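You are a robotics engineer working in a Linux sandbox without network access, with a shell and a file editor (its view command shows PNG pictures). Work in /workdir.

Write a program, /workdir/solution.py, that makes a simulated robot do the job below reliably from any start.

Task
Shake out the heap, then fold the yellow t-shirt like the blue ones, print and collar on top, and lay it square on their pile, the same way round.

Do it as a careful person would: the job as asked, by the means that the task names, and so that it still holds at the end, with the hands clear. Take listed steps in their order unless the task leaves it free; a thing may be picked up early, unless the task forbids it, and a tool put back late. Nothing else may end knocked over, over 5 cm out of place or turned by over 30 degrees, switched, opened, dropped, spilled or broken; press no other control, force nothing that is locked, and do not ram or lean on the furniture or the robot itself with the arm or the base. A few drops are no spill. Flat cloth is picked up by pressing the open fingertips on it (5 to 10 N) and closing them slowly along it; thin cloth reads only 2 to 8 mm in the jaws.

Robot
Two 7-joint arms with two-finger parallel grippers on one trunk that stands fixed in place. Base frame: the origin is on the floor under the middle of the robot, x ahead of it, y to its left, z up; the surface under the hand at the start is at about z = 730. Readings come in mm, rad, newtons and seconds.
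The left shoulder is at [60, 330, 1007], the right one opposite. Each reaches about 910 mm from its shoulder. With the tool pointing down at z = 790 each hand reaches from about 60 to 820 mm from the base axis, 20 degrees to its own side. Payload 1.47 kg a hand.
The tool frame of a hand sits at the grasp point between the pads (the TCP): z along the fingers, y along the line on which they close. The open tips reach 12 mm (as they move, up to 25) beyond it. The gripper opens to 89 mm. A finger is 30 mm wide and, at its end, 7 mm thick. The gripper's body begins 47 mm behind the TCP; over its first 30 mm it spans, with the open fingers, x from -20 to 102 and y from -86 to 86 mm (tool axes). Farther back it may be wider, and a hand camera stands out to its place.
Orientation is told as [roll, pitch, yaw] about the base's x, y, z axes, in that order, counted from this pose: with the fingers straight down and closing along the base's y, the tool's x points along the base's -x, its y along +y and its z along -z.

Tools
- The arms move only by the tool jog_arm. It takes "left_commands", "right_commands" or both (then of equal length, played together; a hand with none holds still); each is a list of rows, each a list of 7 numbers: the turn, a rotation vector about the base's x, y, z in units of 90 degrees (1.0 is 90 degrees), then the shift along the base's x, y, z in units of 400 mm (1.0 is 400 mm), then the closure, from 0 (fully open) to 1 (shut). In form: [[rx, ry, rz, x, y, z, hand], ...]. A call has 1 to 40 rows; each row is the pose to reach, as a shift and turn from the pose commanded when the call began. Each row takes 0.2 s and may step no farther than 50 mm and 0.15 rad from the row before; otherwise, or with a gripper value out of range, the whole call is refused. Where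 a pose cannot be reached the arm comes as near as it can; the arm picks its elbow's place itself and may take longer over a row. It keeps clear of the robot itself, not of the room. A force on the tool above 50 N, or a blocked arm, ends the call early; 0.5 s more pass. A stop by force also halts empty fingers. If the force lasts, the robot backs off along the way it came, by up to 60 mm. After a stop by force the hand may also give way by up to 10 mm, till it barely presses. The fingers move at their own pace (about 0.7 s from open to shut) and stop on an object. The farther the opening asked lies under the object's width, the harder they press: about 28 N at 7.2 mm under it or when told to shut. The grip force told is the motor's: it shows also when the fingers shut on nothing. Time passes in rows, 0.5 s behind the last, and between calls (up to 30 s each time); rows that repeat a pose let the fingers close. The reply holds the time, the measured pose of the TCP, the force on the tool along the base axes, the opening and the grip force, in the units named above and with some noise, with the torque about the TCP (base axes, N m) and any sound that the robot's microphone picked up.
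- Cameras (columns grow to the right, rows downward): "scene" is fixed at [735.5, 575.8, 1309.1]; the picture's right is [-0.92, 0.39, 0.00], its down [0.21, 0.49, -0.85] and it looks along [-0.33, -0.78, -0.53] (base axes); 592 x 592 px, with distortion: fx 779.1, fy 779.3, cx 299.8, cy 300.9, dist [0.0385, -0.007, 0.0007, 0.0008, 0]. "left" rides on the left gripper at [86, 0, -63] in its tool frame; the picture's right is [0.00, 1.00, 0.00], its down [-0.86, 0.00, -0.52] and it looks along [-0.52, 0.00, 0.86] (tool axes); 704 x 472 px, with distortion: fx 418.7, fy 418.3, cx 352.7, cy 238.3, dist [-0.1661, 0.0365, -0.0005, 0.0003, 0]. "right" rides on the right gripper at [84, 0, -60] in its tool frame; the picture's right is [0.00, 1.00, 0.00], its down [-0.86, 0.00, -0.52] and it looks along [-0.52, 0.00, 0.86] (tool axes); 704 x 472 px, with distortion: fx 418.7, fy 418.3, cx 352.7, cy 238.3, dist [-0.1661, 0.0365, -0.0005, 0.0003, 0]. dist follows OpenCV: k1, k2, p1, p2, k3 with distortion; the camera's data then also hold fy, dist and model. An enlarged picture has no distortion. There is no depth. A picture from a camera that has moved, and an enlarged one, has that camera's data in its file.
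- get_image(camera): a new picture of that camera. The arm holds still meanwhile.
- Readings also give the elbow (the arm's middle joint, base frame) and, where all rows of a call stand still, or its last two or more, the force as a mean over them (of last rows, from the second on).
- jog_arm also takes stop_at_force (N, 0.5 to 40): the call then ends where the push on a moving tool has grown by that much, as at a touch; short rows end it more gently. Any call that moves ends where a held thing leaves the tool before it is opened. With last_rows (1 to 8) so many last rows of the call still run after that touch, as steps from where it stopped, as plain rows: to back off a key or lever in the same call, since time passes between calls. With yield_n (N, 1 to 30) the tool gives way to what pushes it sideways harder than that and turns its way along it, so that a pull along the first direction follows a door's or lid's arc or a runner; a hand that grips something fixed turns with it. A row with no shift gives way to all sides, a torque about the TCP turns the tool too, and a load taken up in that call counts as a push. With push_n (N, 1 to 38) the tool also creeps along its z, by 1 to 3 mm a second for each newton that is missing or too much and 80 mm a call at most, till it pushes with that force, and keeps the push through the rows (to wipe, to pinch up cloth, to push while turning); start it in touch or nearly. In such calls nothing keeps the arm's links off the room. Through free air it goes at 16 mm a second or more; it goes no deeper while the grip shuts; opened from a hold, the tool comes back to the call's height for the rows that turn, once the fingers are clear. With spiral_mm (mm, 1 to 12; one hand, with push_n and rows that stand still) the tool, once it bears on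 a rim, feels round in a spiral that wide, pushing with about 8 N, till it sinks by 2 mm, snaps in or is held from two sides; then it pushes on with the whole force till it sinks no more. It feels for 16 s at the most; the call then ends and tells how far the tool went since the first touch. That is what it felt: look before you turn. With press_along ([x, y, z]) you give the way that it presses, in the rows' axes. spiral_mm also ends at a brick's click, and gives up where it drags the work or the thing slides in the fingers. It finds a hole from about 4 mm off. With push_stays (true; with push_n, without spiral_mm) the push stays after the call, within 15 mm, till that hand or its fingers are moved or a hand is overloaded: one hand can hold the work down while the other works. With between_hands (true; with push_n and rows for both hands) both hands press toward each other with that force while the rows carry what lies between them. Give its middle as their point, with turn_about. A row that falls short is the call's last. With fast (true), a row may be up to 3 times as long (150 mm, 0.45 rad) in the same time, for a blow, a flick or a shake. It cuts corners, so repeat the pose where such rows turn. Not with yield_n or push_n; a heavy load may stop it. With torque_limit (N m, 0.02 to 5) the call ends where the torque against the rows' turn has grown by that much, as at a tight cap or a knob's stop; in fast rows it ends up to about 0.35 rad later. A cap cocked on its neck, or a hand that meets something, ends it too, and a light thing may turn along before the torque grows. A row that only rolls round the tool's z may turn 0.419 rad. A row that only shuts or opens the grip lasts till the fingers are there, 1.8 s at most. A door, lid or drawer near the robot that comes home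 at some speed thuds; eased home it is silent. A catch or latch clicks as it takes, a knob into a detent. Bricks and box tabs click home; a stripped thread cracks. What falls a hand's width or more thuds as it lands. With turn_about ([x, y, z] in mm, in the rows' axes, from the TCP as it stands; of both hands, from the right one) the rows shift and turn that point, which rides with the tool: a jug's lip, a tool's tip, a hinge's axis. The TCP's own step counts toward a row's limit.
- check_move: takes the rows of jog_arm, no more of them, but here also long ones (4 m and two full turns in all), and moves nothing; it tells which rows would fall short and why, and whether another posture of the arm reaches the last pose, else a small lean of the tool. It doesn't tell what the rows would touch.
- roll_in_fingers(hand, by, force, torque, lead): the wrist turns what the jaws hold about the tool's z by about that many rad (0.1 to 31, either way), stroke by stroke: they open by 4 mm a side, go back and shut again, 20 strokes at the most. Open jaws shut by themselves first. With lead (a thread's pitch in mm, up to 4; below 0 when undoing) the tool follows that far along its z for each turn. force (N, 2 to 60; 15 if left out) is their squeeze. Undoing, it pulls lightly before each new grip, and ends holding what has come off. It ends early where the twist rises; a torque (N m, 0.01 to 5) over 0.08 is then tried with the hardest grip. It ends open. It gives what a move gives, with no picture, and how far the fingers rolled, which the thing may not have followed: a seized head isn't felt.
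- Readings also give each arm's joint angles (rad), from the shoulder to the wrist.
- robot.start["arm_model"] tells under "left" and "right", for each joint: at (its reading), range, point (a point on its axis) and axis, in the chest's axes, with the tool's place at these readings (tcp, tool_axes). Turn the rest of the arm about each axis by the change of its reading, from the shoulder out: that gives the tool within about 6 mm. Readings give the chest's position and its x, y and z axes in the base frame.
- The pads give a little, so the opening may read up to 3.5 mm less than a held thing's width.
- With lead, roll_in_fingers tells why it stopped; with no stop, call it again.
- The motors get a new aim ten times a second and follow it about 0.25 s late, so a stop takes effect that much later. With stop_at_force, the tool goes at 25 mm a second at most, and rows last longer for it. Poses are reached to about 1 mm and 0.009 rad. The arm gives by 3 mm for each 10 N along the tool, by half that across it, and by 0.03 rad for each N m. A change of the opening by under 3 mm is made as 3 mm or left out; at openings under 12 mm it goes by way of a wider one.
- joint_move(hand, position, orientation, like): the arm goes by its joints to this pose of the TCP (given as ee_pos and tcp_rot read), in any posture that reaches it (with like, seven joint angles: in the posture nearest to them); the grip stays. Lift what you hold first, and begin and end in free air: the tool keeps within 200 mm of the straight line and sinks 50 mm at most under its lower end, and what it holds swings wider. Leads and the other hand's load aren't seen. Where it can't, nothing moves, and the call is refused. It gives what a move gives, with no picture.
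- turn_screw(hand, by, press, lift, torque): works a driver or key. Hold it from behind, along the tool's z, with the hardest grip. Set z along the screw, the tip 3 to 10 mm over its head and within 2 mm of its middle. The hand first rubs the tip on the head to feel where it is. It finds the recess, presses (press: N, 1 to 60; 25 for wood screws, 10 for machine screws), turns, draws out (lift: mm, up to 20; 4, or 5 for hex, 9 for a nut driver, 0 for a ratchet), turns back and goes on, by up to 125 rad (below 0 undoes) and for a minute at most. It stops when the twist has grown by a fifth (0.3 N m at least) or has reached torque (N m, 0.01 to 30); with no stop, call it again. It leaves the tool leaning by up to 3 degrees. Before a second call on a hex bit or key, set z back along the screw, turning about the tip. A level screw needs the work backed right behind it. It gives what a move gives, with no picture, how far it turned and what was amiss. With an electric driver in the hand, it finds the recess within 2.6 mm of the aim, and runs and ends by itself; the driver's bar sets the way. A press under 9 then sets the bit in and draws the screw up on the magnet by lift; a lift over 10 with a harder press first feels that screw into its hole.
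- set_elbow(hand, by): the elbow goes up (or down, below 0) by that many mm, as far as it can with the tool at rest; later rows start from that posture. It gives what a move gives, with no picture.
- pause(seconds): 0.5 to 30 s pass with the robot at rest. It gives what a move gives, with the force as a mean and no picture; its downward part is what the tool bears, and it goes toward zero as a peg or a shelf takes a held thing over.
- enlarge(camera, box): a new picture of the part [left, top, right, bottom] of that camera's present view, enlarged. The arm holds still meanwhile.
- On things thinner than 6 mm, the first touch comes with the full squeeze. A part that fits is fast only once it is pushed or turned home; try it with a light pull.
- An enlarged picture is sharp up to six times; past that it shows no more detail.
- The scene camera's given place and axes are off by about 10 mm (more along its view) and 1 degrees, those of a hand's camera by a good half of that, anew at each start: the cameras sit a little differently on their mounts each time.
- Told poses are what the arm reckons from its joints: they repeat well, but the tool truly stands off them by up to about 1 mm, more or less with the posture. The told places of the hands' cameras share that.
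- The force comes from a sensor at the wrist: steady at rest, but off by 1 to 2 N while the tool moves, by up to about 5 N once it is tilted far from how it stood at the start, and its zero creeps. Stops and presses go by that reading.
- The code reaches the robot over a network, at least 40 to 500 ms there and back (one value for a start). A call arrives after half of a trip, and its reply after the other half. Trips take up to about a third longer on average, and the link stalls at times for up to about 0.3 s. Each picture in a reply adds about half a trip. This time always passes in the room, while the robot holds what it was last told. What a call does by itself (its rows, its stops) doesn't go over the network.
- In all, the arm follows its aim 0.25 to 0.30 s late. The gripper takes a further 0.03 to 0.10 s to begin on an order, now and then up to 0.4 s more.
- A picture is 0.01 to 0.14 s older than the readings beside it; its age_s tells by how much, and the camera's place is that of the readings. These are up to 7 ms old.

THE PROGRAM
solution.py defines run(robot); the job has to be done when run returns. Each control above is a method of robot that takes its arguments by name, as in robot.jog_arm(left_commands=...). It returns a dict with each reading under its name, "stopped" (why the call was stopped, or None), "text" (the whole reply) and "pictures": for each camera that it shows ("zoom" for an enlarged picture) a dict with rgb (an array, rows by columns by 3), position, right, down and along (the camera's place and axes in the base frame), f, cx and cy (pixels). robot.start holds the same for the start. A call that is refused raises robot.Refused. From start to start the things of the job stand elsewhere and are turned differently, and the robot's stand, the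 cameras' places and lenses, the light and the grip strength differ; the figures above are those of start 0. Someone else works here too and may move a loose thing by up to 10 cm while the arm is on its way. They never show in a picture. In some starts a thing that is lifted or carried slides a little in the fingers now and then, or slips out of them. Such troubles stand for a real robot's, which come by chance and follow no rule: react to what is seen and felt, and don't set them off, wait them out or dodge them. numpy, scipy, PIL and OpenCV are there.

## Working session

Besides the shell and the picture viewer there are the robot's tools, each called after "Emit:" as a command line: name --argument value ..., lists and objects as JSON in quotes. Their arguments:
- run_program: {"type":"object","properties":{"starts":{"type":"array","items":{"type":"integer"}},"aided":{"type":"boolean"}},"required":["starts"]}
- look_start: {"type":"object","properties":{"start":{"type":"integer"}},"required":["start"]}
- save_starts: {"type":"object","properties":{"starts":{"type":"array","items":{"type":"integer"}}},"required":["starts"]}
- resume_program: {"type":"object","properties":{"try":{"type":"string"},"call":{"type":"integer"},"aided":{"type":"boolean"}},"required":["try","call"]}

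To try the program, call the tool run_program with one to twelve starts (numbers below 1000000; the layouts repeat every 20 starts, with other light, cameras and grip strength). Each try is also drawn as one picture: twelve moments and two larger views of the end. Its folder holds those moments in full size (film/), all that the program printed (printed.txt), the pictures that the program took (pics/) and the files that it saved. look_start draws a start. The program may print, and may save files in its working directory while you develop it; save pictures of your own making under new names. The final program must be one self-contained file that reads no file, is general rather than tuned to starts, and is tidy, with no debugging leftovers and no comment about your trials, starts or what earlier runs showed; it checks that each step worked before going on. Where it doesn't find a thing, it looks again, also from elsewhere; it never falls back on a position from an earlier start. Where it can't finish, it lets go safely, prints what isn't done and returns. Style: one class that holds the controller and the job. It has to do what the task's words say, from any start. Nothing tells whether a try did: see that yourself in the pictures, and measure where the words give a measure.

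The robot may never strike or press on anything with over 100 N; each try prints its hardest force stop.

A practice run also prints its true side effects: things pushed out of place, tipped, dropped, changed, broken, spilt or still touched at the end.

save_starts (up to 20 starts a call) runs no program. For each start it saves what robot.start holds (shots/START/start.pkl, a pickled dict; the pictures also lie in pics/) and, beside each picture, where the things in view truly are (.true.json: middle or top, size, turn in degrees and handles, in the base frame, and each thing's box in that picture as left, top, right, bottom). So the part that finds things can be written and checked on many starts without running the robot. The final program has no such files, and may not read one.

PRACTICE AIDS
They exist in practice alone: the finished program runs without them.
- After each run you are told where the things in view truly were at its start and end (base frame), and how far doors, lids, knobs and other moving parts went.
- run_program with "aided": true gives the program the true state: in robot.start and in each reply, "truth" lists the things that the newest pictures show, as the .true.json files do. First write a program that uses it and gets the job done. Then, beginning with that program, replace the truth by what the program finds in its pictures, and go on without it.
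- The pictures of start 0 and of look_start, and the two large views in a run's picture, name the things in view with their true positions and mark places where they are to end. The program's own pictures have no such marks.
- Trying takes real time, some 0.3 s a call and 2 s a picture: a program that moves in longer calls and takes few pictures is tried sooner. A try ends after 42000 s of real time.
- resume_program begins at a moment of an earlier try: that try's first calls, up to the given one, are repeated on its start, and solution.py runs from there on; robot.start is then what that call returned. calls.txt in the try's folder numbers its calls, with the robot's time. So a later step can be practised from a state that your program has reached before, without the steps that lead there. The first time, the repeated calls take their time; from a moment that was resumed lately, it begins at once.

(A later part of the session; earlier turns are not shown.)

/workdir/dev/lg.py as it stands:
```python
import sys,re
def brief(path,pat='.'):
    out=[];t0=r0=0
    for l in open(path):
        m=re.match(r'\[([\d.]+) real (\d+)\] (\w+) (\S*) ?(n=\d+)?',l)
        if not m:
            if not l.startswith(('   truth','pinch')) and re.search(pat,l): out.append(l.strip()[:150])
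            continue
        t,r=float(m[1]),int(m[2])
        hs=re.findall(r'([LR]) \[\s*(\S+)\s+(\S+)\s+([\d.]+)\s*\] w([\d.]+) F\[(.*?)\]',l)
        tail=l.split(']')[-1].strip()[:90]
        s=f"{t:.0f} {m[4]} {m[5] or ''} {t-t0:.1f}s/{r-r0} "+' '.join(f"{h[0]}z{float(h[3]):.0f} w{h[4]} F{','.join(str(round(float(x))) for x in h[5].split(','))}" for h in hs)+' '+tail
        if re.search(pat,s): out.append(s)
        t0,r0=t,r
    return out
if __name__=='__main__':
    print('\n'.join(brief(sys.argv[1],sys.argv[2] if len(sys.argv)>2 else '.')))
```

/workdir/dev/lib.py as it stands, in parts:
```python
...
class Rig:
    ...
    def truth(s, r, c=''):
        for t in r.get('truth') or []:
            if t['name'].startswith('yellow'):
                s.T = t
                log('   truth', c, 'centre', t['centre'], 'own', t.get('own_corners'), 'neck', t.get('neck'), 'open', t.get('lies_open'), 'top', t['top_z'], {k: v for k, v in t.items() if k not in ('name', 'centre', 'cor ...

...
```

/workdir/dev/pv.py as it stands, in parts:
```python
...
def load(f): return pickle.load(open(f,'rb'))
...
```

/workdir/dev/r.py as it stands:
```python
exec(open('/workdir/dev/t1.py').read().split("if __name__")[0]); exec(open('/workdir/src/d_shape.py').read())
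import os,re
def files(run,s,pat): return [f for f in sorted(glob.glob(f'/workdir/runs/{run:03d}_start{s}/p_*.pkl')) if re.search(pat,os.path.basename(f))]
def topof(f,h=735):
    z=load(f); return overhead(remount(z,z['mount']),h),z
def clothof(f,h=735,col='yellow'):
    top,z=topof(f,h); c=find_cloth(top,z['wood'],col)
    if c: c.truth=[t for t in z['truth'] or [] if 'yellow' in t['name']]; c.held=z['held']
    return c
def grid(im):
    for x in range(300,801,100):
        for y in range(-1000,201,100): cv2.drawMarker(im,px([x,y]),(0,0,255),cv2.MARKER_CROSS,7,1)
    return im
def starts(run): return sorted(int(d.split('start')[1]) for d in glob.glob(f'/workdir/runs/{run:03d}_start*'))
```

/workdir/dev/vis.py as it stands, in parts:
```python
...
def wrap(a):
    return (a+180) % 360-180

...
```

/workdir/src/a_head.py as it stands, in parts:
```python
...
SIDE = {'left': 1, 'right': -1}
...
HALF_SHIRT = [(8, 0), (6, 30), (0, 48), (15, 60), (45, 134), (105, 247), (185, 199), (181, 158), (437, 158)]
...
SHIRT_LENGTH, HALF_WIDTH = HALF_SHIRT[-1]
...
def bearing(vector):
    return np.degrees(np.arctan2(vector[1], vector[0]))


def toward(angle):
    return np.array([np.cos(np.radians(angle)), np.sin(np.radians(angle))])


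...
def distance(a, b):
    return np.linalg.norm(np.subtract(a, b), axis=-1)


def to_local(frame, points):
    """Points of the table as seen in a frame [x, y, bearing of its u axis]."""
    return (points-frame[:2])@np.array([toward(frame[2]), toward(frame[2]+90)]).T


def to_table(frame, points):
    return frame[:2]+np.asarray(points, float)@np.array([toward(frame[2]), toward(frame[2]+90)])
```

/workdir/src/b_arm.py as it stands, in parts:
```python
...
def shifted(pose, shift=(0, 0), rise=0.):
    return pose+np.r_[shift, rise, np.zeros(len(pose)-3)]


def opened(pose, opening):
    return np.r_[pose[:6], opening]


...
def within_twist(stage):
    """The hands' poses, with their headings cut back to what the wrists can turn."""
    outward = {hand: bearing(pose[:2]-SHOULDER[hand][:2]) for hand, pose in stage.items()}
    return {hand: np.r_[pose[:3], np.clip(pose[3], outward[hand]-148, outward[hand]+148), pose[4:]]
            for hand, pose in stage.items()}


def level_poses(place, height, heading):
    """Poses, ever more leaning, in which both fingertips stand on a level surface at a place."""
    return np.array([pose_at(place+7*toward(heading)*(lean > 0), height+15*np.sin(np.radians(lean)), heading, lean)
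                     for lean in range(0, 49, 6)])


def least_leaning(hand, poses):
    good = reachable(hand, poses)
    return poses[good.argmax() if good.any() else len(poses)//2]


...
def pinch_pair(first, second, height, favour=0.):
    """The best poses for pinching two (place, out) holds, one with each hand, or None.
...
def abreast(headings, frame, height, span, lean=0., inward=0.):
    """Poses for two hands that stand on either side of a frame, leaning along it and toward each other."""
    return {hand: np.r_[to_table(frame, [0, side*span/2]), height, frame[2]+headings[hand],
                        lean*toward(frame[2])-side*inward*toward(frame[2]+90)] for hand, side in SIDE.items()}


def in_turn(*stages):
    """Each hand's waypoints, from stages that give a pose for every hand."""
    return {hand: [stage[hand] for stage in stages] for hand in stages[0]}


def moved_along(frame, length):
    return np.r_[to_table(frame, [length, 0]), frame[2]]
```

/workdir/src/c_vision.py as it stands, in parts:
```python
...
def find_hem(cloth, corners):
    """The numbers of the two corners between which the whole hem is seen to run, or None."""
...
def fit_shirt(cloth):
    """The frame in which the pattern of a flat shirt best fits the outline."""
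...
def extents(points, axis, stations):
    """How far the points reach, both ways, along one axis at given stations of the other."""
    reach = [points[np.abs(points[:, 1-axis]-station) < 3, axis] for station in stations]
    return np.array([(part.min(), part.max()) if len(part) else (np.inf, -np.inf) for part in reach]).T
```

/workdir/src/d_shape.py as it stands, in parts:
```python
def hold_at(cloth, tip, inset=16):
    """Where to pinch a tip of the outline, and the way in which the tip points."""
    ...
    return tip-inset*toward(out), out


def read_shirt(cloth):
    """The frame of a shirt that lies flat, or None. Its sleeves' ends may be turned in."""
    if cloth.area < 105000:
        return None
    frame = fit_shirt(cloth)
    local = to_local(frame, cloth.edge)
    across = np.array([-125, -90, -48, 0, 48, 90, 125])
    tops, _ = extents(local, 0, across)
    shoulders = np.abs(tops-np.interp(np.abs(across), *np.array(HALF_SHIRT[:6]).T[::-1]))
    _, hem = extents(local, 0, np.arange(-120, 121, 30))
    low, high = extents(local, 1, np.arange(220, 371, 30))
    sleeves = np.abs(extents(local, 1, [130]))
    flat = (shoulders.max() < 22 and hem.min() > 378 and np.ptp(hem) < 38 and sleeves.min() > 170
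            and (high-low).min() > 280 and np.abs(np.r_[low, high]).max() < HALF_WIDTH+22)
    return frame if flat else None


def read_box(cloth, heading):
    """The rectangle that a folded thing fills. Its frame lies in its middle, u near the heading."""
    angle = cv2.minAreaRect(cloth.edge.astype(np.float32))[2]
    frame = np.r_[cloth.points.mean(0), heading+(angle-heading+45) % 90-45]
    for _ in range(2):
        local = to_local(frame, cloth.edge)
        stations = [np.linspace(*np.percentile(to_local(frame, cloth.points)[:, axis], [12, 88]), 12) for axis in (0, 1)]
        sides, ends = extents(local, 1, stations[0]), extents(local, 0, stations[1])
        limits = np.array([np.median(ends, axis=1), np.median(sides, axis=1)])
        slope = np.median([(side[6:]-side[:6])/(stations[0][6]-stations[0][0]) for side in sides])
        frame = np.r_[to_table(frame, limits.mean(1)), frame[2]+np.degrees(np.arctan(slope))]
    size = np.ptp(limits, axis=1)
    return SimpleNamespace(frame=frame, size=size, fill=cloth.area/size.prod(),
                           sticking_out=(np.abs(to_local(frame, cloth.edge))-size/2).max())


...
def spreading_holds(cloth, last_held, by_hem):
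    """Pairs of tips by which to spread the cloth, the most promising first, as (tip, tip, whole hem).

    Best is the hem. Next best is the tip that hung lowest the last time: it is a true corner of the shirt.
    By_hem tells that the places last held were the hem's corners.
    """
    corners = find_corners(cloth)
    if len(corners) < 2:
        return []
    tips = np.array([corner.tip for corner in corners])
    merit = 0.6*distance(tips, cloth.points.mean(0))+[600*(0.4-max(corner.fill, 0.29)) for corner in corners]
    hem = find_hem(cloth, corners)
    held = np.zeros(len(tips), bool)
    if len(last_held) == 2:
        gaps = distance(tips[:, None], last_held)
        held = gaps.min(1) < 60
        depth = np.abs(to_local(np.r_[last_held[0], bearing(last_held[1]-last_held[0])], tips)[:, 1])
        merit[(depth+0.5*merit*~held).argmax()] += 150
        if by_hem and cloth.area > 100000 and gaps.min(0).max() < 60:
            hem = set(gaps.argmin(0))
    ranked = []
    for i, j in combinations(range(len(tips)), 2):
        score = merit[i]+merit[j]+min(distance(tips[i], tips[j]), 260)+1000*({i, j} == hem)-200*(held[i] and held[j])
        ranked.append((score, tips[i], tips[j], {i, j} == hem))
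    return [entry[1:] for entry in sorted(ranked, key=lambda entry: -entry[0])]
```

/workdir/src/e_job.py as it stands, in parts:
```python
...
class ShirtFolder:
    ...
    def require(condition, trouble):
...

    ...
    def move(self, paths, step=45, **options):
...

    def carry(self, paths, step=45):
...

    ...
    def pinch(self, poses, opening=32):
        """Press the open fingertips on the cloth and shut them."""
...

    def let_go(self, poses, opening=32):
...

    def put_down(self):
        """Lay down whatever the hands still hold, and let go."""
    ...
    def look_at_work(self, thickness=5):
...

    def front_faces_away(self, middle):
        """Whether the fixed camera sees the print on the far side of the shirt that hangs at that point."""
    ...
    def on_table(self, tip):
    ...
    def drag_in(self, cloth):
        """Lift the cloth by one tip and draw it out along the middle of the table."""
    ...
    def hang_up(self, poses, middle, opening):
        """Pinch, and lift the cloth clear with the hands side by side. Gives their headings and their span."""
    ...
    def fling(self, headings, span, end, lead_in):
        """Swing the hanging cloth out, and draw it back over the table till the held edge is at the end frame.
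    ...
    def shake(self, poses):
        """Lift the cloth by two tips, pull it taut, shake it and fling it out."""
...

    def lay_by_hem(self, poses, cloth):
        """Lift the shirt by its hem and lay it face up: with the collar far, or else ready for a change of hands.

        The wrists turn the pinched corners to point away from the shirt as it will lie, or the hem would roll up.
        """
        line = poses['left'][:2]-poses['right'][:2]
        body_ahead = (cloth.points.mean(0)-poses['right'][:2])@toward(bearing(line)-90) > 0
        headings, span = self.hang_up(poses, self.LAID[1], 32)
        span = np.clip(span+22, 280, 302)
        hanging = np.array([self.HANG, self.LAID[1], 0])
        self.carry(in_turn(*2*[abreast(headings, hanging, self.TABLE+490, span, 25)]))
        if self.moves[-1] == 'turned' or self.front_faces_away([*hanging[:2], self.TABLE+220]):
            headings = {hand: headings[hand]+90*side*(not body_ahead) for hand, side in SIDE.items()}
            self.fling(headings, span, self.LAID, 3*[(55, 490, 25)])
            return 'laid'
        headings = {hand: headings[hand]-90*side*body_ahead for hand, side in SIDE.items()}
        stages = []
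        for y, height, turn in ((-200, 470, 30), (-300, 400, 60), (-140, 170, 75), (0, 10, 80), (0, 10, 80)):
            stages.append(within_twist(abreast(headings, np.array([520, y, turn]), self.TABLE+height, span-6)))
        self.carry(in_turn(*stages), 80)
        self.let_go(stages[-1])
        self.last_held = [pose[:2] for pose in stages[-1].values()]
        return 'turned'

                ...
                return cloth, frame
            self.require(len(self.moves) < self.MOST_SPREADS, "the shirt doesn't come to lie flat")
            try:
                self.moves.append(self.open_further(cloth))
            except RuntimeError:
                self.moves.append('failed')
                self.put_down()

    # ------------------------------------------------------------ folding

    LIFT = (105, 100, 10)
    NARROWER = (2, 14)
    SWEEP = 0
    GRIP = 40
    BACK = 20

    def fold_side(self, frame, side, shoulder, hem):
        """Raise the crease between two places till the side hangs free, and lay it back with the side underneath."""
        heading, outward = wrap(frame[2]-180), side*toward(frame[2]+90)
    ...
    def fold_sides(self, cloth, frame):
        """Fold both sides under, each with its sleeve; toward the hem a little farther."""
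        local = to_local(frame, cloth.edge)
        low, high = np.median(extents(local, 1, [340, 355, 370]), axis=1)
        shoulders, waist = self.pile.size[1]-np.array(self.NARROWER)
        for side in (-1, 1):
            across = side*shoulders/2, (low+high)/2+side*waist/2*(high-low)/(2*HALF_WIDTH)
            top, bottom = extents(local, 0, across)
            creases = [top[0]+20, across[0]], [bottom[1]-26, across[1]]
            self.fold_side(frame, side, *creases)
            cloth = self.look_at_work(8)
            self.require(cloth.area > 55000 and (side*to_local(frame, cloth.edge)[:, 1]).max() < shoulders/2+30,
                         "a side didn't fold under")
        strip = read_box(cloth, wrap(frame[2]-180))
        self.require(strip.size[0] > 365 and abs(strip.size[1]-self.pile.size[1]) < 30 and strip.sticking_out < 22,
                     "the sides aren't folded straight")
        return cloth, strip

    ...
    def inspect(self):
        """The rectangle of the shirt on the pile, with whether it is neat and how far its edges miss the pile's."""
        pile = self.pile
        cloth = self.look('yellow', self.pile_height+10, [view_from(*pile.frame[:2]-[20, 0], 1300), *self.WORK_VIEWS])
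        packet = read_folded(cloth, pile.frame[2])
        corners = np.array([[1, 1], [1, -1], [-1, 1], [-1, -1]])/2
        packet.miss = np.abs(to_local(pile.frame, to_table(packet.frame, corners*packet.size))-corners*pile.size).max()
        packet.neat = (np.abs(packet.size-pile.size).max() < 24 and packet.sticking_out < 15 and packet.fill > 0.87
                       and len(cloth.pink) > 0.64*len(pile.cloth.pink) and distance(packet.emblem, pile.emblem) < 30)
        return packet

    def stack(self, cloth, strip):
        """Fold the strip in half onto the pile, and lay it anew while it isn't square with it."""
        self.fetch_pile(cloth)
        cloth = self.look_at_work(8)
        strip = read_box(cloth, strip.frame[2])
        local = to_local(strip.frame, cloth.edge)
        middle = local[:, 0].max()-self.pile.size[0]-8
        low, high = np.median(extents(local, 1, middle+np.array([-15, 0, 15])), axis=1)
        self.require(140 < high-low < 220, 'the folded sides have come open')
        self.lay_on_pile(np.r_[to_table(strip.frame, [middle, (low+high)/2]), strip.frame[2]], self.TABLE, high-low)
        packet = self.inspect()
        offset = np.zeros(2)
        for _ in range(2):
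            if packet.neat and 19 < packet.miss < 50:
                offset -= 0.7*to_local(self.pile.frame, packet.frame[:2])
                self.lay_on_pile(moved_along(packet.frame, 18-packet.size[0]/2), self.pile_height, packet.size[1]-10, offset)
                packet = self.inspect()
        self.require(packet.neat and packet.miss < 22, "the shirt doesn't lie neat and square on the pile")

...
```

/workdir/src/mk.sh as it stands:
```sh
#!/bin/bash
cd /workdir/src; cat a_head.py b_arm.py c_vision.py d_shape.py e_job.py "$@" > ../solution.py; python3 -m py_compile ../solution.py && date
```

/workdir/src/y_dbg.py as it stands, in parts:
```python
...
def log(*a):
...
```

View /workdir/v/a.png

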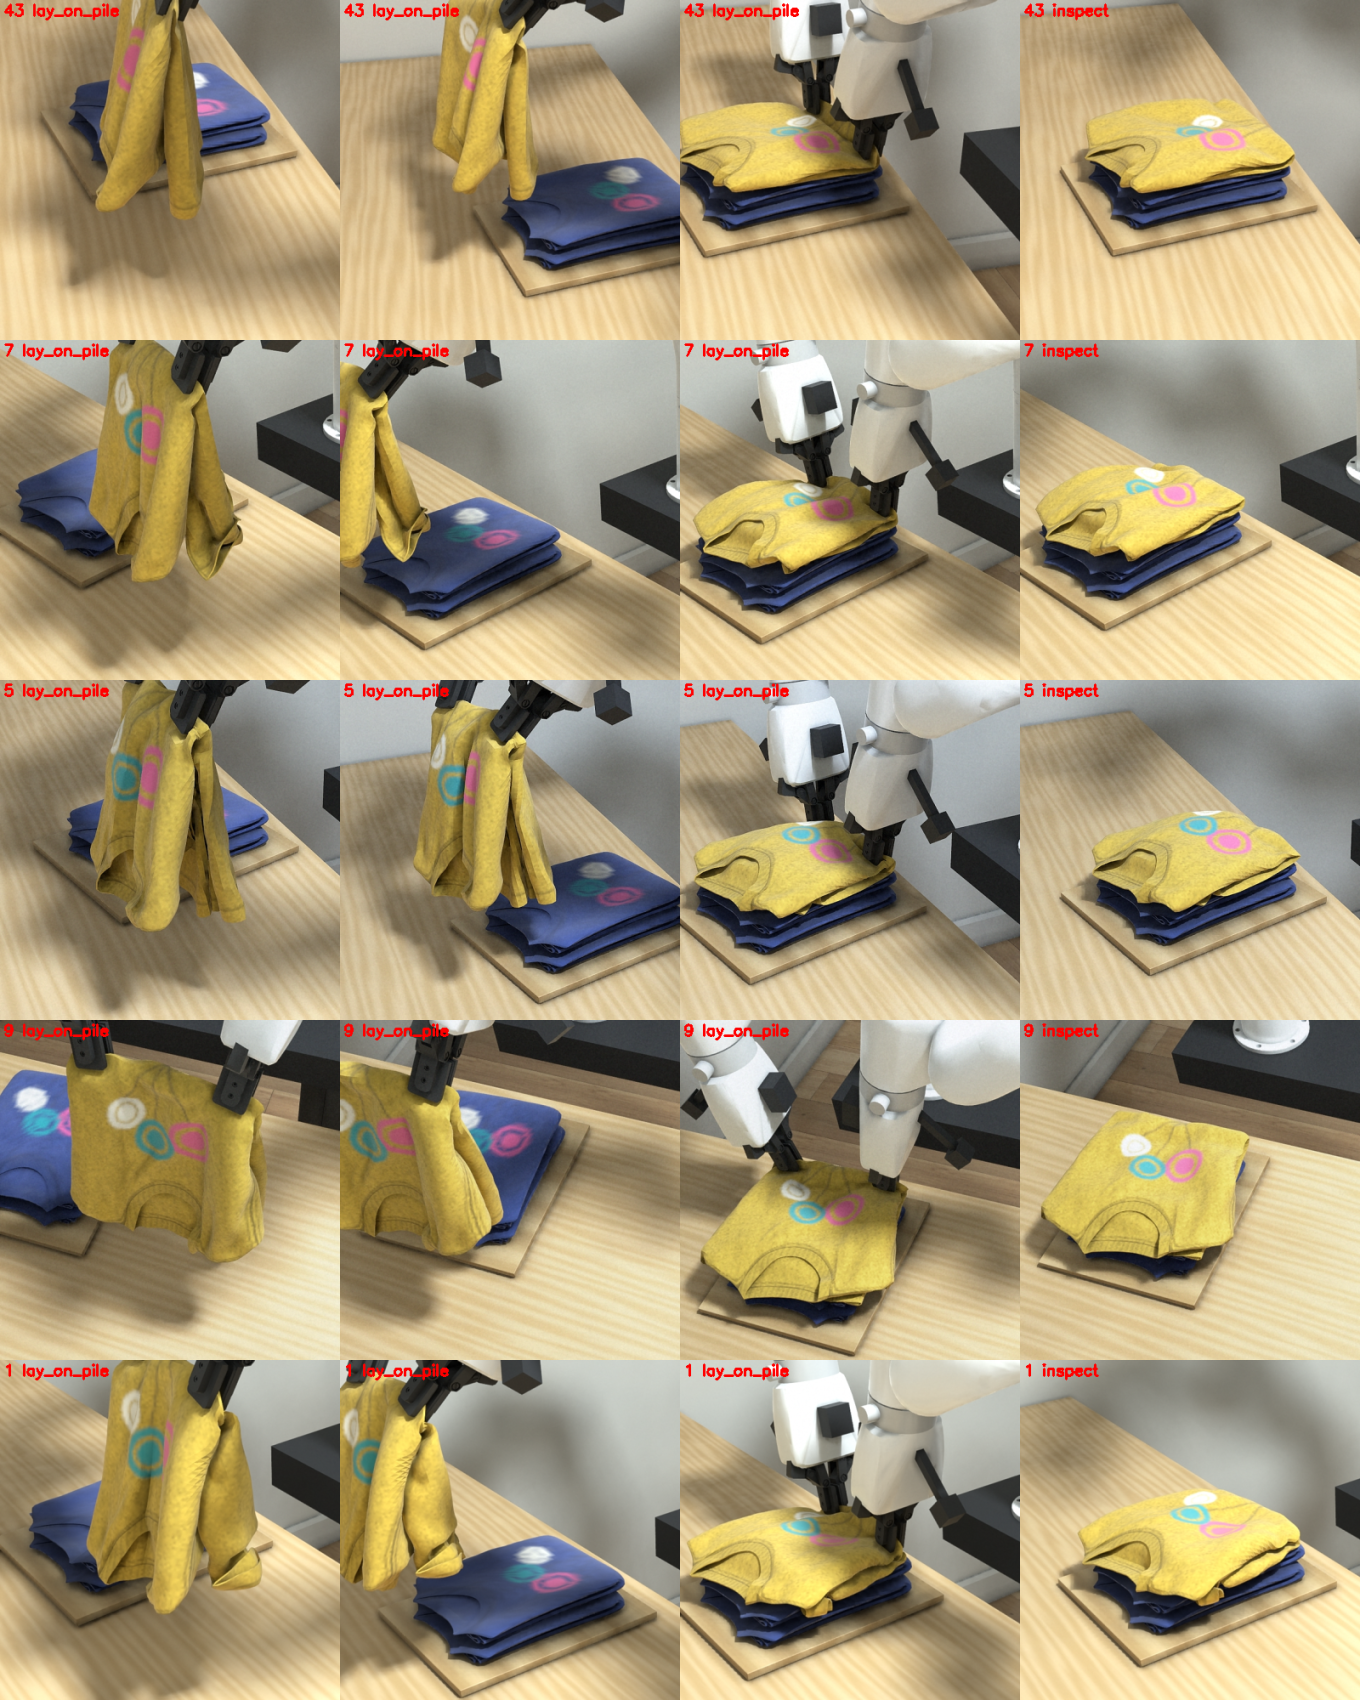

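```bash
cd /workdir/dev; cat > t16.py <<'E'
exec(open('/workdir/dev/r.py').read())
run=int(sys.argv[1])
for s in starts(run):
    L=open(f'/workdir/runs/{run:03d}_start{s}/log.txt').read()
    fs=files(run,s,'zoom_fold_sides')
    if not fs: continue
    f0=[f for f in files(run,s,'zoom_lay_flat') if f<fs[0]][-1]; c=clothof(f0); fr=fit_shirt(c)
    print(s,re.search('VARIANT (.*)',L)[1])
    for f in [f0]+fs[:2]:
        c=clothof(f,738); t=c.truth[0]; own=to_local(fr,np.array(t['own_corners'])[:,:2]); z=np.array(t['own_corners'])[:,2]-730
        lo,hi=extents(to_local(fr,c.edge),1,[60,130,220,300,380])
        print('   ',' '.join(f'({u:.0f},{v:.0f},{h:.0f})' for (u,v),h in zip(own,z)),'neck',to_local(fr,np.array(t['neck'][:2])).round(),'pink',to_local(fr,c.pink.mean(0)).round(),'top',t['top_z']-730,lo.round(),hi.round())
E
python3 t16.py 14 | sed 's/\.  */ /g; s/\.\]/]/g'
```

```text
1 1 ((120, 110, 10), (2, 14), 20, 40, 20)
    (375,-164,30) (392,144,10) (130,174,1) (100,-159,1) neck [11 4] pink [145 -29] top 34.0 [-162 -181 -158 -154 -166] [172 187 156 152 149]
    (341,-99,1) (390,141,7) (131,174,1) (102,-15,2) neck [11 1] pink [142 -26] top 34.0 [ -88 -87 -87 -91 -120] [172 186 154 150 146]
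    (341,-99,2) (344,74,19) (72,45,1) (104,-14,2) neck [12 9] pink [139 -26] top 32.0 [ -93 -90 -86 -87 -114] [89 85 77 85 94]
3 3 ((105, 100, 10), (2, 14), 0, 40, 20)
    (373,-149,33) (396,150,26) (96,238,10) (94,-231,5) neck [11 3] pink [142 -37] top 34.0 [-172 -231 -159 -155 -155] [177 233 157 149 144]
    (373,-96,2) (420,124,17) (97,237,11) (79,-54,1) neck [8 3] pink [136 -33] top 38.0 [-88 -83 -76 -76 -93] [180 231 153 149 146]
    (373,-96,3) (396,81,2) (77,75,4) (78,-55,1) neck [9 7] pink [134 -32] top 39.0 [-86 -82 -74 -72 -93] [81 76 71 68 95]
5 5 ((105, 100, 10), (2, 14), 0, 50, 20)
    (408,-175,10) (430,116,3) (95,236,9) (88,-137,6) neck [12 -3] pink [143 -36] top 26.0 [-162 -174 -158 -155 -169] [174 231 154 148 135]
    (415,-48,9) (430,114,3) (98,231,10) (100,-44,1) neck [ 1 -0] pink [131 -26] top 33.0 [-79 -76 -69 -68 -66] [175 227 147 140 127]
    (416,-38,8) (410,14,7) (86,69,1) (100,-44,1) neck [-0 6] pink [133 -28] top 36.0 [-77 -76 -71 -72 -67] [84 89 86 80 73]
7 7 ((105, 100, 16), (2, 14), 20, 40, 12)
    (398,-152,35) (410,134,11) (98,140,1) (119,-221,5) neck [ 11 -10] pink [149 -37] top 35.0 [-165 -226 -162 -155 -148] [174 181 155 153 150]
    (395,-112,2) (421,129,11) (99,138,1) (95,-65,3) neck [  7 -17] pink [145 -32] top 31.0 [-85 -83 -82 -83 -93] [173 178 148 148 147]
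    (397,-109,2) (383,95,2) (100,53,1) (94,-64,3) neck [10 -9] pink [145 -31] top 32.0 [-84 -83 -83 -81 -89] [ 92 93 92 92 117]
8 8 ((150, 120, 10), (2, 14), 0, 40, 20)
    (436,-137,17) (426,133,7) (100,237,9) (124,-212,9) neck [13 2] pink [138 -40] top 27.0 [-162 -221 -161 -155 -148] [168 235 154 150 147]
    (434,-42,2) (428,129,7) (100,234,9) (110,19,7) neck [17 -4] pink [135 -32] top 35.0 [-91 -89 -88 -91 -82] [163 233 152 148 147]
    (433,-40,2) (423,46,2) (96,1,7) (110,22,6) neck [22 5] pink [139 -31] top 30.0 [-91 -90 -91 -92 -85] [83 82 84 87 82]
9 9 ((130, 100, 10), (2, 14), 0, 40, 20)
    (446,-155,2) (443,145,13) (130,184,1) (108,-136,10) neck [18 -3] pink [160 -33] top 26.0 [-158 -178 -158 -154 -152] [167 196 158 156 154]
    (446,-33,2) (443,139,13) (130,184,1) (107,-0,9) neck [ 20 -11] pink [157 -35] top 34.0 [-93 -84 -87 -90 -85] [160 193 150 147 147]
    (444,-31,2) (437,70,2) (104,19,1) (108,-0,9) neck [21 2] pink [158 -30] top 31.0 [-94 -87 -92 -95 -91] [ 91 94 90 101 106]
23 23 ((135, 115, 10), (2, 14), 0, 32, 20)
    (424,-170,10) (425,137,16) (84,158,15) (101,-232,13) neck [18 7] pink [146 -34] top 25.0 [-164 -229 -158 -155 -151] [159 186 155 145 130]
    (421,-44,1) (437,140,11) (83,150,15) (114,-12,1) neck [20 4] pink [145 -35] top 27.0 [-89 -85 -85 -84 -79] [156 179 150 146 144]
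    (426,-40,2) (428,26,3) (106,35,6) (115,-10,1) neck [24 8] pink [148 -36] top 32.0 [-88 -85 -87 -88 -83] [83 81 77 71 67]
27 27 ((120, 125, 6), (2, 14), 0, 40, 28)
    (367,-136,25) (380,153,26) (68,155,32) (99,-231,16) neck [10 -4] pink [128 -55] top 39.0 [-167 -230 -157 -152 -142] [169 171 142 139 156]
    (363,-47,6) (389,140,30) (68,156,32) (87,-48,1) neck [ 12 -11] pink [119 -37] top 46.0 [-79 -74 -50 -48 -55] [171 172 140 137 146]
    (363,-46,7) (373,-5,24) (46,52,1) (87,-48,1) neck [14 -4] pink [125 -47] top 40.0 [-82 -80 -74 -72 -66] [83 71 58 51 55]
29 29 ((105, 115, 10), (2, 14), 0, 32, 12)
    (441,-151,4) (441,155,10) (124,155,1) (92,-174,8) neck [14 -2] pink [151 -37] top 31.0 [-160 -188 -158 -156 -153] [168 182 157 155 156]
    (440,0,6) (439,151,13) (125,155,1) (92,-4,8) neck [12 -6] pink [147 -33] top 30.0 [-80 -77 -74 -75 -74] [168 183 156 153 153]
    (439,4,2) (438,46,1) (148,84,1) (93,-4,8) neck [18 4] pink [151 -32] top 31.0 [-80 -77 -75 -77 -75] [89 87 85 82 83]
43 43 ((150, 135, 10), (2, 14), 20, 50, 20)
    (436,-161,8) (425,142,18) (122,175,1) (109,-145,1) neck [ 17 -10] pink [151 -41] top 27.0 [-155 -185 -163 -154 -147] [169 201 158 155 154]
    (441,-8,2) (426,139,15) (122,175,1) (127,-2,1) neck [ 16 -17] pink [146 -39] top 31.0 [-84 -86 -82 -81 -67] [162 200 150 150 149]
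    (440,-3,2) (422,30,3) (88,-26,8) (128,-2,1) neck [ 19 -17] pink [148 -52] top 30.0 [-92 -92 -91 -87 -80] [90 91 90 92 90]
49 49 ((120, 110, 16), (2, 14), 0, 40, 20)
    (431,-137,4) (429,117,2) (114,114,1) (85,-173,6) neck [10 0] pink [152 -34] top 23.0 [-168 -183 -157 -153 -146] [161 172 147 144 131]
    (431,-27,2) (432,115,2) (113,111,1) (115,-22,1) neck [ 2 -1] pink [143 -27] top 33.0 [-82 -84 -84 -81 -77] [160 170 144 140 129]
    (429,-27,2) (422,10,2) (112,32,1) (115,-23,1) neck [4 2] pink [145 -30] top 35.0 [-83 -85 -87 -85 -82] [89 85 80 75 70]
```

```bash
cd /workdir/dev; for s in 43 5 29 9 37 1; do echo -n "$s: "; python3 lg.py ../runs/014_start$s/log.txt 'pinch n=7' | grep -v 'w[0-9][0-9]\.' | awk '{printf "%s ", $4}'; echo; done; sed -n 60,75p ../runs/014_start43/calls.txt | cut -c1-200; python3 - <<'E'
import re,collections
for s in (43,9,37,29):
    T=collections.Counter(); r0=0
    for l in open(f'/workdir/runs/014_start{s}/log.txt'):
        m=re.match(r'\[([\d.]+) real (\d+)\] (\w+) (\S*)',l)
        if m: T[m[4]]+=int(m[2])-r0; r0=int(m[2])
    print(s,T.most_common(9))
E
```

```text
43: 4.7s/461 4.3s/138 7.7s/342 8.3s/344 4.4s/190 12.6s/1026 7.9s/270 
5: 5.1s/485 9.3s/362 8.5s/262 8.3s/408 4.2s/95 4.3s/356 7.8s/239 
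29: 4.6s/427 7.6s/399 8.1s/350 8.5s/257 3.6s/220 9.0s/518 
9: 4.4s/408 8.7s/330 9.2s/339 7.6s/231 7.6s/326 8.2s/621 8.2s/239 7.7s/179 8.7s/167 8.5s/175 3.7s/64 
37: 4.3s/430 8.4s/468 8.7s/256 8.2s/361 8.8s/741 3.5s/77 3.8s/69 
1: 8.4s/912 12.8s/565 3.8s/105 4.0s/214 13.3s/477 8.7s/563 
60 127.4 s jog_arm
61 135.7 s jog_arm
62 137.7 s jog_arm
63 139.0 s jog_arm
64 139.3 s get_image
65 143.4 s jog_arm
66 144.8 s jog_arm
67 148.1 s jog_arm
68 148.4 s get_image
69 149.0 s enlarge
70 152.4 s jog_arm
71 156.8 s jog_arm
72 159.4 s jog_arm
73 159.7 s enlarge
74 163.2 s jog_arm
75 163.5 s enlarge
43 [('pinch', 2972), ('fling', 1133), ('fold_side', 677), ('hang_up', 534), ('let_go', 326), ('lay_on_pile', 303), ('retire', 256), ('shake', 206), ('slide_board', 156)]
9 [('pinch', 3320), ('fling', 1360), ('hang_up', 1003), ('let_go', 463), ('lay_by_hem', 371), ('fold_side', 350), ('slide_board', 338), ('shake', 331), ('retire', 283)]
37 [('pinch', 2561), ('fling', 1819), ('hang_up', 827), ('shake', 559), ('let_go', 555), ('retire', 213), ('lay_by_hem', 52), ('unwind', 51), ('get_ready', 39)]
29 [('pinch', 2329), ('fold_side', 755), ('lay_on_pile', 742), ('fling', 512), ('hang_up', 358), ('slide_board', 345), ('let_go', 229), ('lay_by_hem', 217), ('retire', 200)]
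```

```bash
cd /workdir/src; cp e_job.py ../dev/e_job_014.py; python3 - <<'E'
s=open('e_job.py').read()
def rep(a,b):
    global s
    assert s.count(a)==1,(s.count(a),a); s=s.replace(a,b)
i=s.index("    def lay_by_hem("); j=s.index("    # ------------------------------------------------------------ folding")
s=s[:i]+'''    FLIP = (60, 258)

    def lay_by_hem(self, poses, cloth):
        """Lift the shirt by its hem and lay it face up: with the collar far, or else ready for a change of hands.

        Where this turns the shirt over, the hem is left slack and the corners turn inward, or it would roll up.
        """
        line = poses['left'][:2]-poses['right'][:2]
        lay_ahead = (cloth.points.mean(0)-poses['right'][:2])@toward(bearing(line)-90) > 0
        headings, span = self.hang_up(poses, self.LAID[1], 32)
        self.carry(in_turn(*2*[abreast(headings, np.array([self.HANG, self.LAID[1], 0]), self.TABLE+490, 272, 25)]))
        goes_ahead = self.moves[-1] == 'turned' or self.front_faces_away([self.HANG, self.LAID[1], self.TABLE+220])
        span, end = np.clip(span+22, 280, 302), self.LAID
        if goes_ahead != lay_ahead:
            headings = {hand: headings[hand]+side*self.FLIP[0]*(1 if lay_ahead else -1) for hand, side in SIDE.items()}
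            span, end = self.FLIP[1], moved_along(self.LAID, 20)
        if goes_ahead:
            self.fling(headings, span, end, 3*[(55, 490, 25)])
            return 'laid'
        stages = []
        for y, height, turn in ((-200, 470, 30), (-300, 400, 60), (-140, 170, 75), (0, 10, 80), (0, 10, 80)):
            stages.append(within_twist(abreast(headings, np.array([520, y, turn]), self.TABLE+height, span-6)))
        self.carry(in_turn(*stages), 80)
        self.let_go(stages[-1])
        self.last_held = [pose[:2] for pose in stages[-1].values()]
        return 'turned'

    def smooth_hem(self, shirt):
        """Brush a hem that has curled up back down, with the open fingertips just clear of the flat cloth."""
        def over(u, height):
            frame = np.r_[to_table(shirt.frame, [u, 0]), wrap(shirt.frame[2]-180)]
            return {hand: opened(pose, 70) for hand, pose in
                    abreast(dict.fromkeys(SIDE, 0), frame, self.TABLE+height, 200, -18).items()}

        start, end = shirt.length-60, SHIRT_LENGTH+10
        self.move(in_turn(over(start, 140), over(start, 40), over(start, 40)), 120)
        self.move(in_turn(over(start, 6), over(start, 6), over(end, 4), over(end, 40), over(end, 90)), [20, 20, 20, 45, 45])
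        return 'smoothed'

    def open_further(self, cloth):
        """Make the move that promises most toward a flat shirt, and tell which it was."""
        shaken = 'shaken' in self.moves
        stuck = shaken and self.moves[::-1][:self.moves[::-1].index('shaken')].count('laid') > 2
        choices = spreading_holds(cloth, self.last_held, self.moves[-1:] in (['laid'], ['turned']))
        choices = [choice for choice in choices if not (stuck and choice[2])]
        for a, b, whole_hem in choices[self.moves[-3:].count('failed')//2:][:5]:
            whole_hem = whole_hem and shaken
            body_beyond = (cloth.points.mean(0)-b)@toward(bearing(a-b)-90) > 0
            if body_beyond != (len(cloth.printed) > 60):
                a, b = b, a
            holds = [hold_at(cloth, tip, 16 if whole_hem else 24) for tip in (a, b)]
            poses = self.on_table(a) and self.on_table(b) and pinch_pair(*holds, self.TABLE, 200*whole_hem)
            if poses:
                return self.lay_by_hem(poses, cloth) if whole_hem else self.shake(poses)
        self.drag_in(cloth)
        return 'dragged'

    def lay_flat(self):
        """Shake the shirt out till it lies flat and face up, with its collar far. Gives the cloth and its frame."""
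        while True:
            cloth = self.look_at_work()
            shirt = read_shirt(cloth)
            in_place = (shirt and len(cloth.printed) > 60 and abs(wrap(shirt.frame[2]-180-self.LAID[2])) < 14
                        and distance(to_table(shirt.frame, [SHIRT_LENGTH-20, 0]), self.LAID[:2]) < 55)
            if in_place and shirt.length > SHIRT_LENGTH-20:
                return cloth, shirt.frame
            self.require(len(self.moves) < self.MOST_SPREADS, "the shirt doesn't come to lie flat")
            try:
                curled = in_place and self.moves[-2:] != 2*['smoothed']
                self.moves.append(self.smooth_hem(shirt) if curled else self.open_further(cloth))
            except RuntimeError:
                self.moves.append('failed')
                self.put_down()

'''+s[j:]
i=s.index("    LIFT = (105"); j=s.index("        strip = read_box(cloth, wrap(frame[2]-180))")
s=s[:i]+'''    LIFT = (150, 145, 10)
    END = 4
    NARROWER = (10, 0)
    GRIP = 52
    BACK = 9

    def fold_side(self, frame, side, shoulder, hem):
        """Raise the crease between two places till the side hangs free, and lay it back with the side underneath."""
        heading, outward = wrap(frame[2]-180), side*toward(frame[2]+90)
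        poses = {hand: least_leaning(hand, level_poses(to_table(frame, place), self.TABLE, heading)[2:])
                 for hand, place in (('right', shoulder), ('left', hem))}
        self.pinch(poses)
        height, inward, stretch = self.LIFT

        def crease(inward, height):
            return {hand: shifted(pose, -SIDE[hand]*stretch/2*toward(heading)-inward*outward, height)
                    for hand, pose in poses.items()}

        self.carry(in_turn(crease(inward, height)), 40)
        end = crease(self.END, 10)
        self.carry(in_turn(crease(28, 22), end, end), 30)
        self.let_go(end, 28)

    def fold_sides(self, cloth, frame):
        """Fold both sides under, each with its sleeve; at the shoulders, which spread later, a little farther."""
        widths = self.pile.size[1]-np.array(self.NARROWER)
        local = to_local(frame, cloth.edge)
        across = np.array([0, np.median(extents(local, 1, [310, 330, 350]).mean(0))])-widths/2
        for side in (-1, 1):
            top, bottom = extents(local, 0, across)
            self.fold_side(frame, side, [top[0]+20, across[0]], [bottom[1]-26, across[1]])
            cloth = self.look_at_work(8)
            local = to_local(frame, cloth.edge)
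            self.require(cloth.area > 55000 and (side*local[:, 1]).max() < widths[0]/2+40, "a side didn't fold under")
            across = np.median(extents(local, 1, [60, 80, 100, 330, 350, 370])[0].reshape(2, 3), axis=1)+widths
'''+s[j:]
rep("middle = local[:, 0].max()-self.pile.size[0]-8","middle = local[:, 0].max()-self.pile.size[0]-13")
rep("len(cloth.pink) > 0.64*len(pile.cloth.pink)","len(cloth.pink) > 0.45*len(pile.cloth.pink)")
rep("np.abs(packet.size-pile.size).max() < 24","np.abs(packet.size-pile.size-12).max() < 20")
open('e_job.py','w').write(s)

s=open('d_shape.py').read()
i=s.index("def read_shirt("); j=s.index("def read_box(")
s=s[:i]+'''def read_shirt(cloth):
    """The frame and the length of a shirt that lies flat, or None. Its sleeves and its hem may be turned in."""
    if cloth.area < 105000:
        return None
    frame = fit_shirt(cloth)
    local = to_local(frame, cloth.edge)
    across = np.array([-115, -85, -25, 0, 25, 85, 115])
    tops, _ = extents(local, 0, across)
    shoulders = np.abs(tops-np.interp(np.abs(across), *np.array(HALF_SHIRT[:6]).T[::-1]))
    _, hem = extents(local, 0, np.arange(-100, 101, 25))
    low, high = extents(local, 1, np.arange(220, 371, 30))
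    sleeves = np.abs(extents(local, 1, [130]))
    flat = (shoulders.max() < 22 and hem.min() > 370 and np.ptp(hem) < 38 and sleeves.min() > 165
            and (high-low).min() > 270 and (high-low).max() > 302 and np.abs(np.r_[low, high]).max() < HALF_WIDTH+22)
    return SimpleNamespace(frame=frame, length=hem.min()) if flat else None


'''+s[j:]
rep('''    hem = find_hem(cloth, corners)
    held =''','''    hem = find_hem(cloth, corners)
    if hem is None and cloth.area > 105000:
        gaps = distance(tips[:, None], to_table(fit_shirt(cloth), [[SHIRT_LENGTH, -HALF_WIDTH], HALF_SHIRT[-1]]))
        hem = set(gaps.argmin(0)) if gaps.min(0).max() < 85 else None
    held =''')
open('d_shape.py','w').write(s)
E
cd ../dev; cat > h12.py <<'E'
exec(open('/workdir/dev/r.py').read())
C=pickle.load(open('/tmp/C.pkl','rb'))
for c in C:
    if c.area<105000 or not c.name.startswith('14'): continue
    sh=read_shirt(c); frame=fit_shirt(c); local=to_local(frame,c.edge)
    across = np.array([-115, -85, -25, 0, 25, 85, 115]); tops, _ = extents(local, 0, across)
    d=tops-np.interp(np.abs(across), *np.array(HALF_SHIRT[:6]).T[::-1]); low, high = extents(local, 1, np.arange(220, 371, 30))
    if np.abs(d).max()<60: print(c.name,sh and round(sh.length),d.round(),(high-low).round())
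E
python3 h12.py | sed 's/\.  */ /g; s/\.\]/]/g'
```

```text
14/1#1 None [ -3 -52 -16 -9 2 4 7] [316 319 319 321 316 -inf]
14/1#2 399 [14 16 16 14 6 -2 -2] [318 315 312 306 300 295]
14/1#3 389 [ 4 5 8 4 1 -9 -7] [315 312 310 307 303 312]
14/3#1 None [ 13 -46 -13 -5 6 10 10] [297 297 297 301 307 76]
14/3#2 None [ 5 11 18 32 34 8 -0] [312 311 308 302 297 300]
14/3#3 391 [ 1 1 8 6 2 -9 -7] [317 315 310 304 299 300]
14/5#2 None [ 0 -1 9 7 5 -4 -1] [298 292 285 270 258 275]
14/5#3 None [ 0 0 6 12 11 -6 -2] [304 298 292 286 276 297]
14/5#4 405 [ 3 3 11 9 5 -7 -6] [313 310 307 303 299 294]
14/7#2 None [ 9 1 1 1 0 -7 -6] [283 277 273 270 275 272]
14/7#3 401 [ 2 6 9 7 5 -3 -2] [317 313 309 301 294 277]
14/7#4 397 [ 3 4 11 6 3 -3 -4] [319 316 313 308 304 298]
14/8#3 435 [ 3 3 10 11 8 -4 -4] [316 312 308 305 302 299]
14/9#3 434 [10 14 15 11 6 1 -1] [315 313 309 306 300 290]
14/9#4 432 [ 5 9 13 11 8 0 1] [322 320 317 316 313 310]
14/9#5 433 [ 4 9 13 12 9 -0 1] [324 323 321 319 316 315]
14/9#6 427 [ 9 11 13 13 12 0 2] [318 316 314 311 306 302]
14/9#7 433 [10 11 19 14 9 4 2] [319 317 313 311 308 306]
14/9#8 429 [10 11 14 12 8 1 -1] [318 315 313 312 308 307]
14/23#3 None [ 1 0 10 7 2 -4 -3] [300 294 285 278 272 287]
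14/23#4 432 [ 6 8 11 13 12 -2 -1] [313 310 305 300 297 286]
14/27#2 393 [ 2 0 8 6 -0 -2 -1] [301 303 298 290 281 300]
14/29#3 433 [ 3 5 10 9 5 -0 -2] [317 315 313 312 310 309]
14/37#3 None [ 1 3 7 11 13 5 5] [306 304 300 288 283 269]
14/37#4 None [ 2 2 7 10 11 -2 0] [305 293 288 287 278 262]
14/37#5 None [ 1 -0 3 5 8 1 1] [290 289 289 288 285 281]
14/37#6 None [ -6 -3 8 3 1 -1 -12] [288 285 279 275 301 228]
14/37#7 None [ 2 2 15 14 13 27 30] [268 267 264 261 261 268]
14/43#2 None [ 1 -1 6 5 3 -5 -3] [300 295 284 271 261 306]
14/43#3 397 [ 1 -0 7 7 6 -5 -3] [316 312 307 302 298 293]
14/43#4 415 [ 5 4 15 10 5 -1 -2] [322 318 313 310 306 304]
14/49#3 425 [0 1 5 6 6 1 0] [305 301 301 295 288 280]
```

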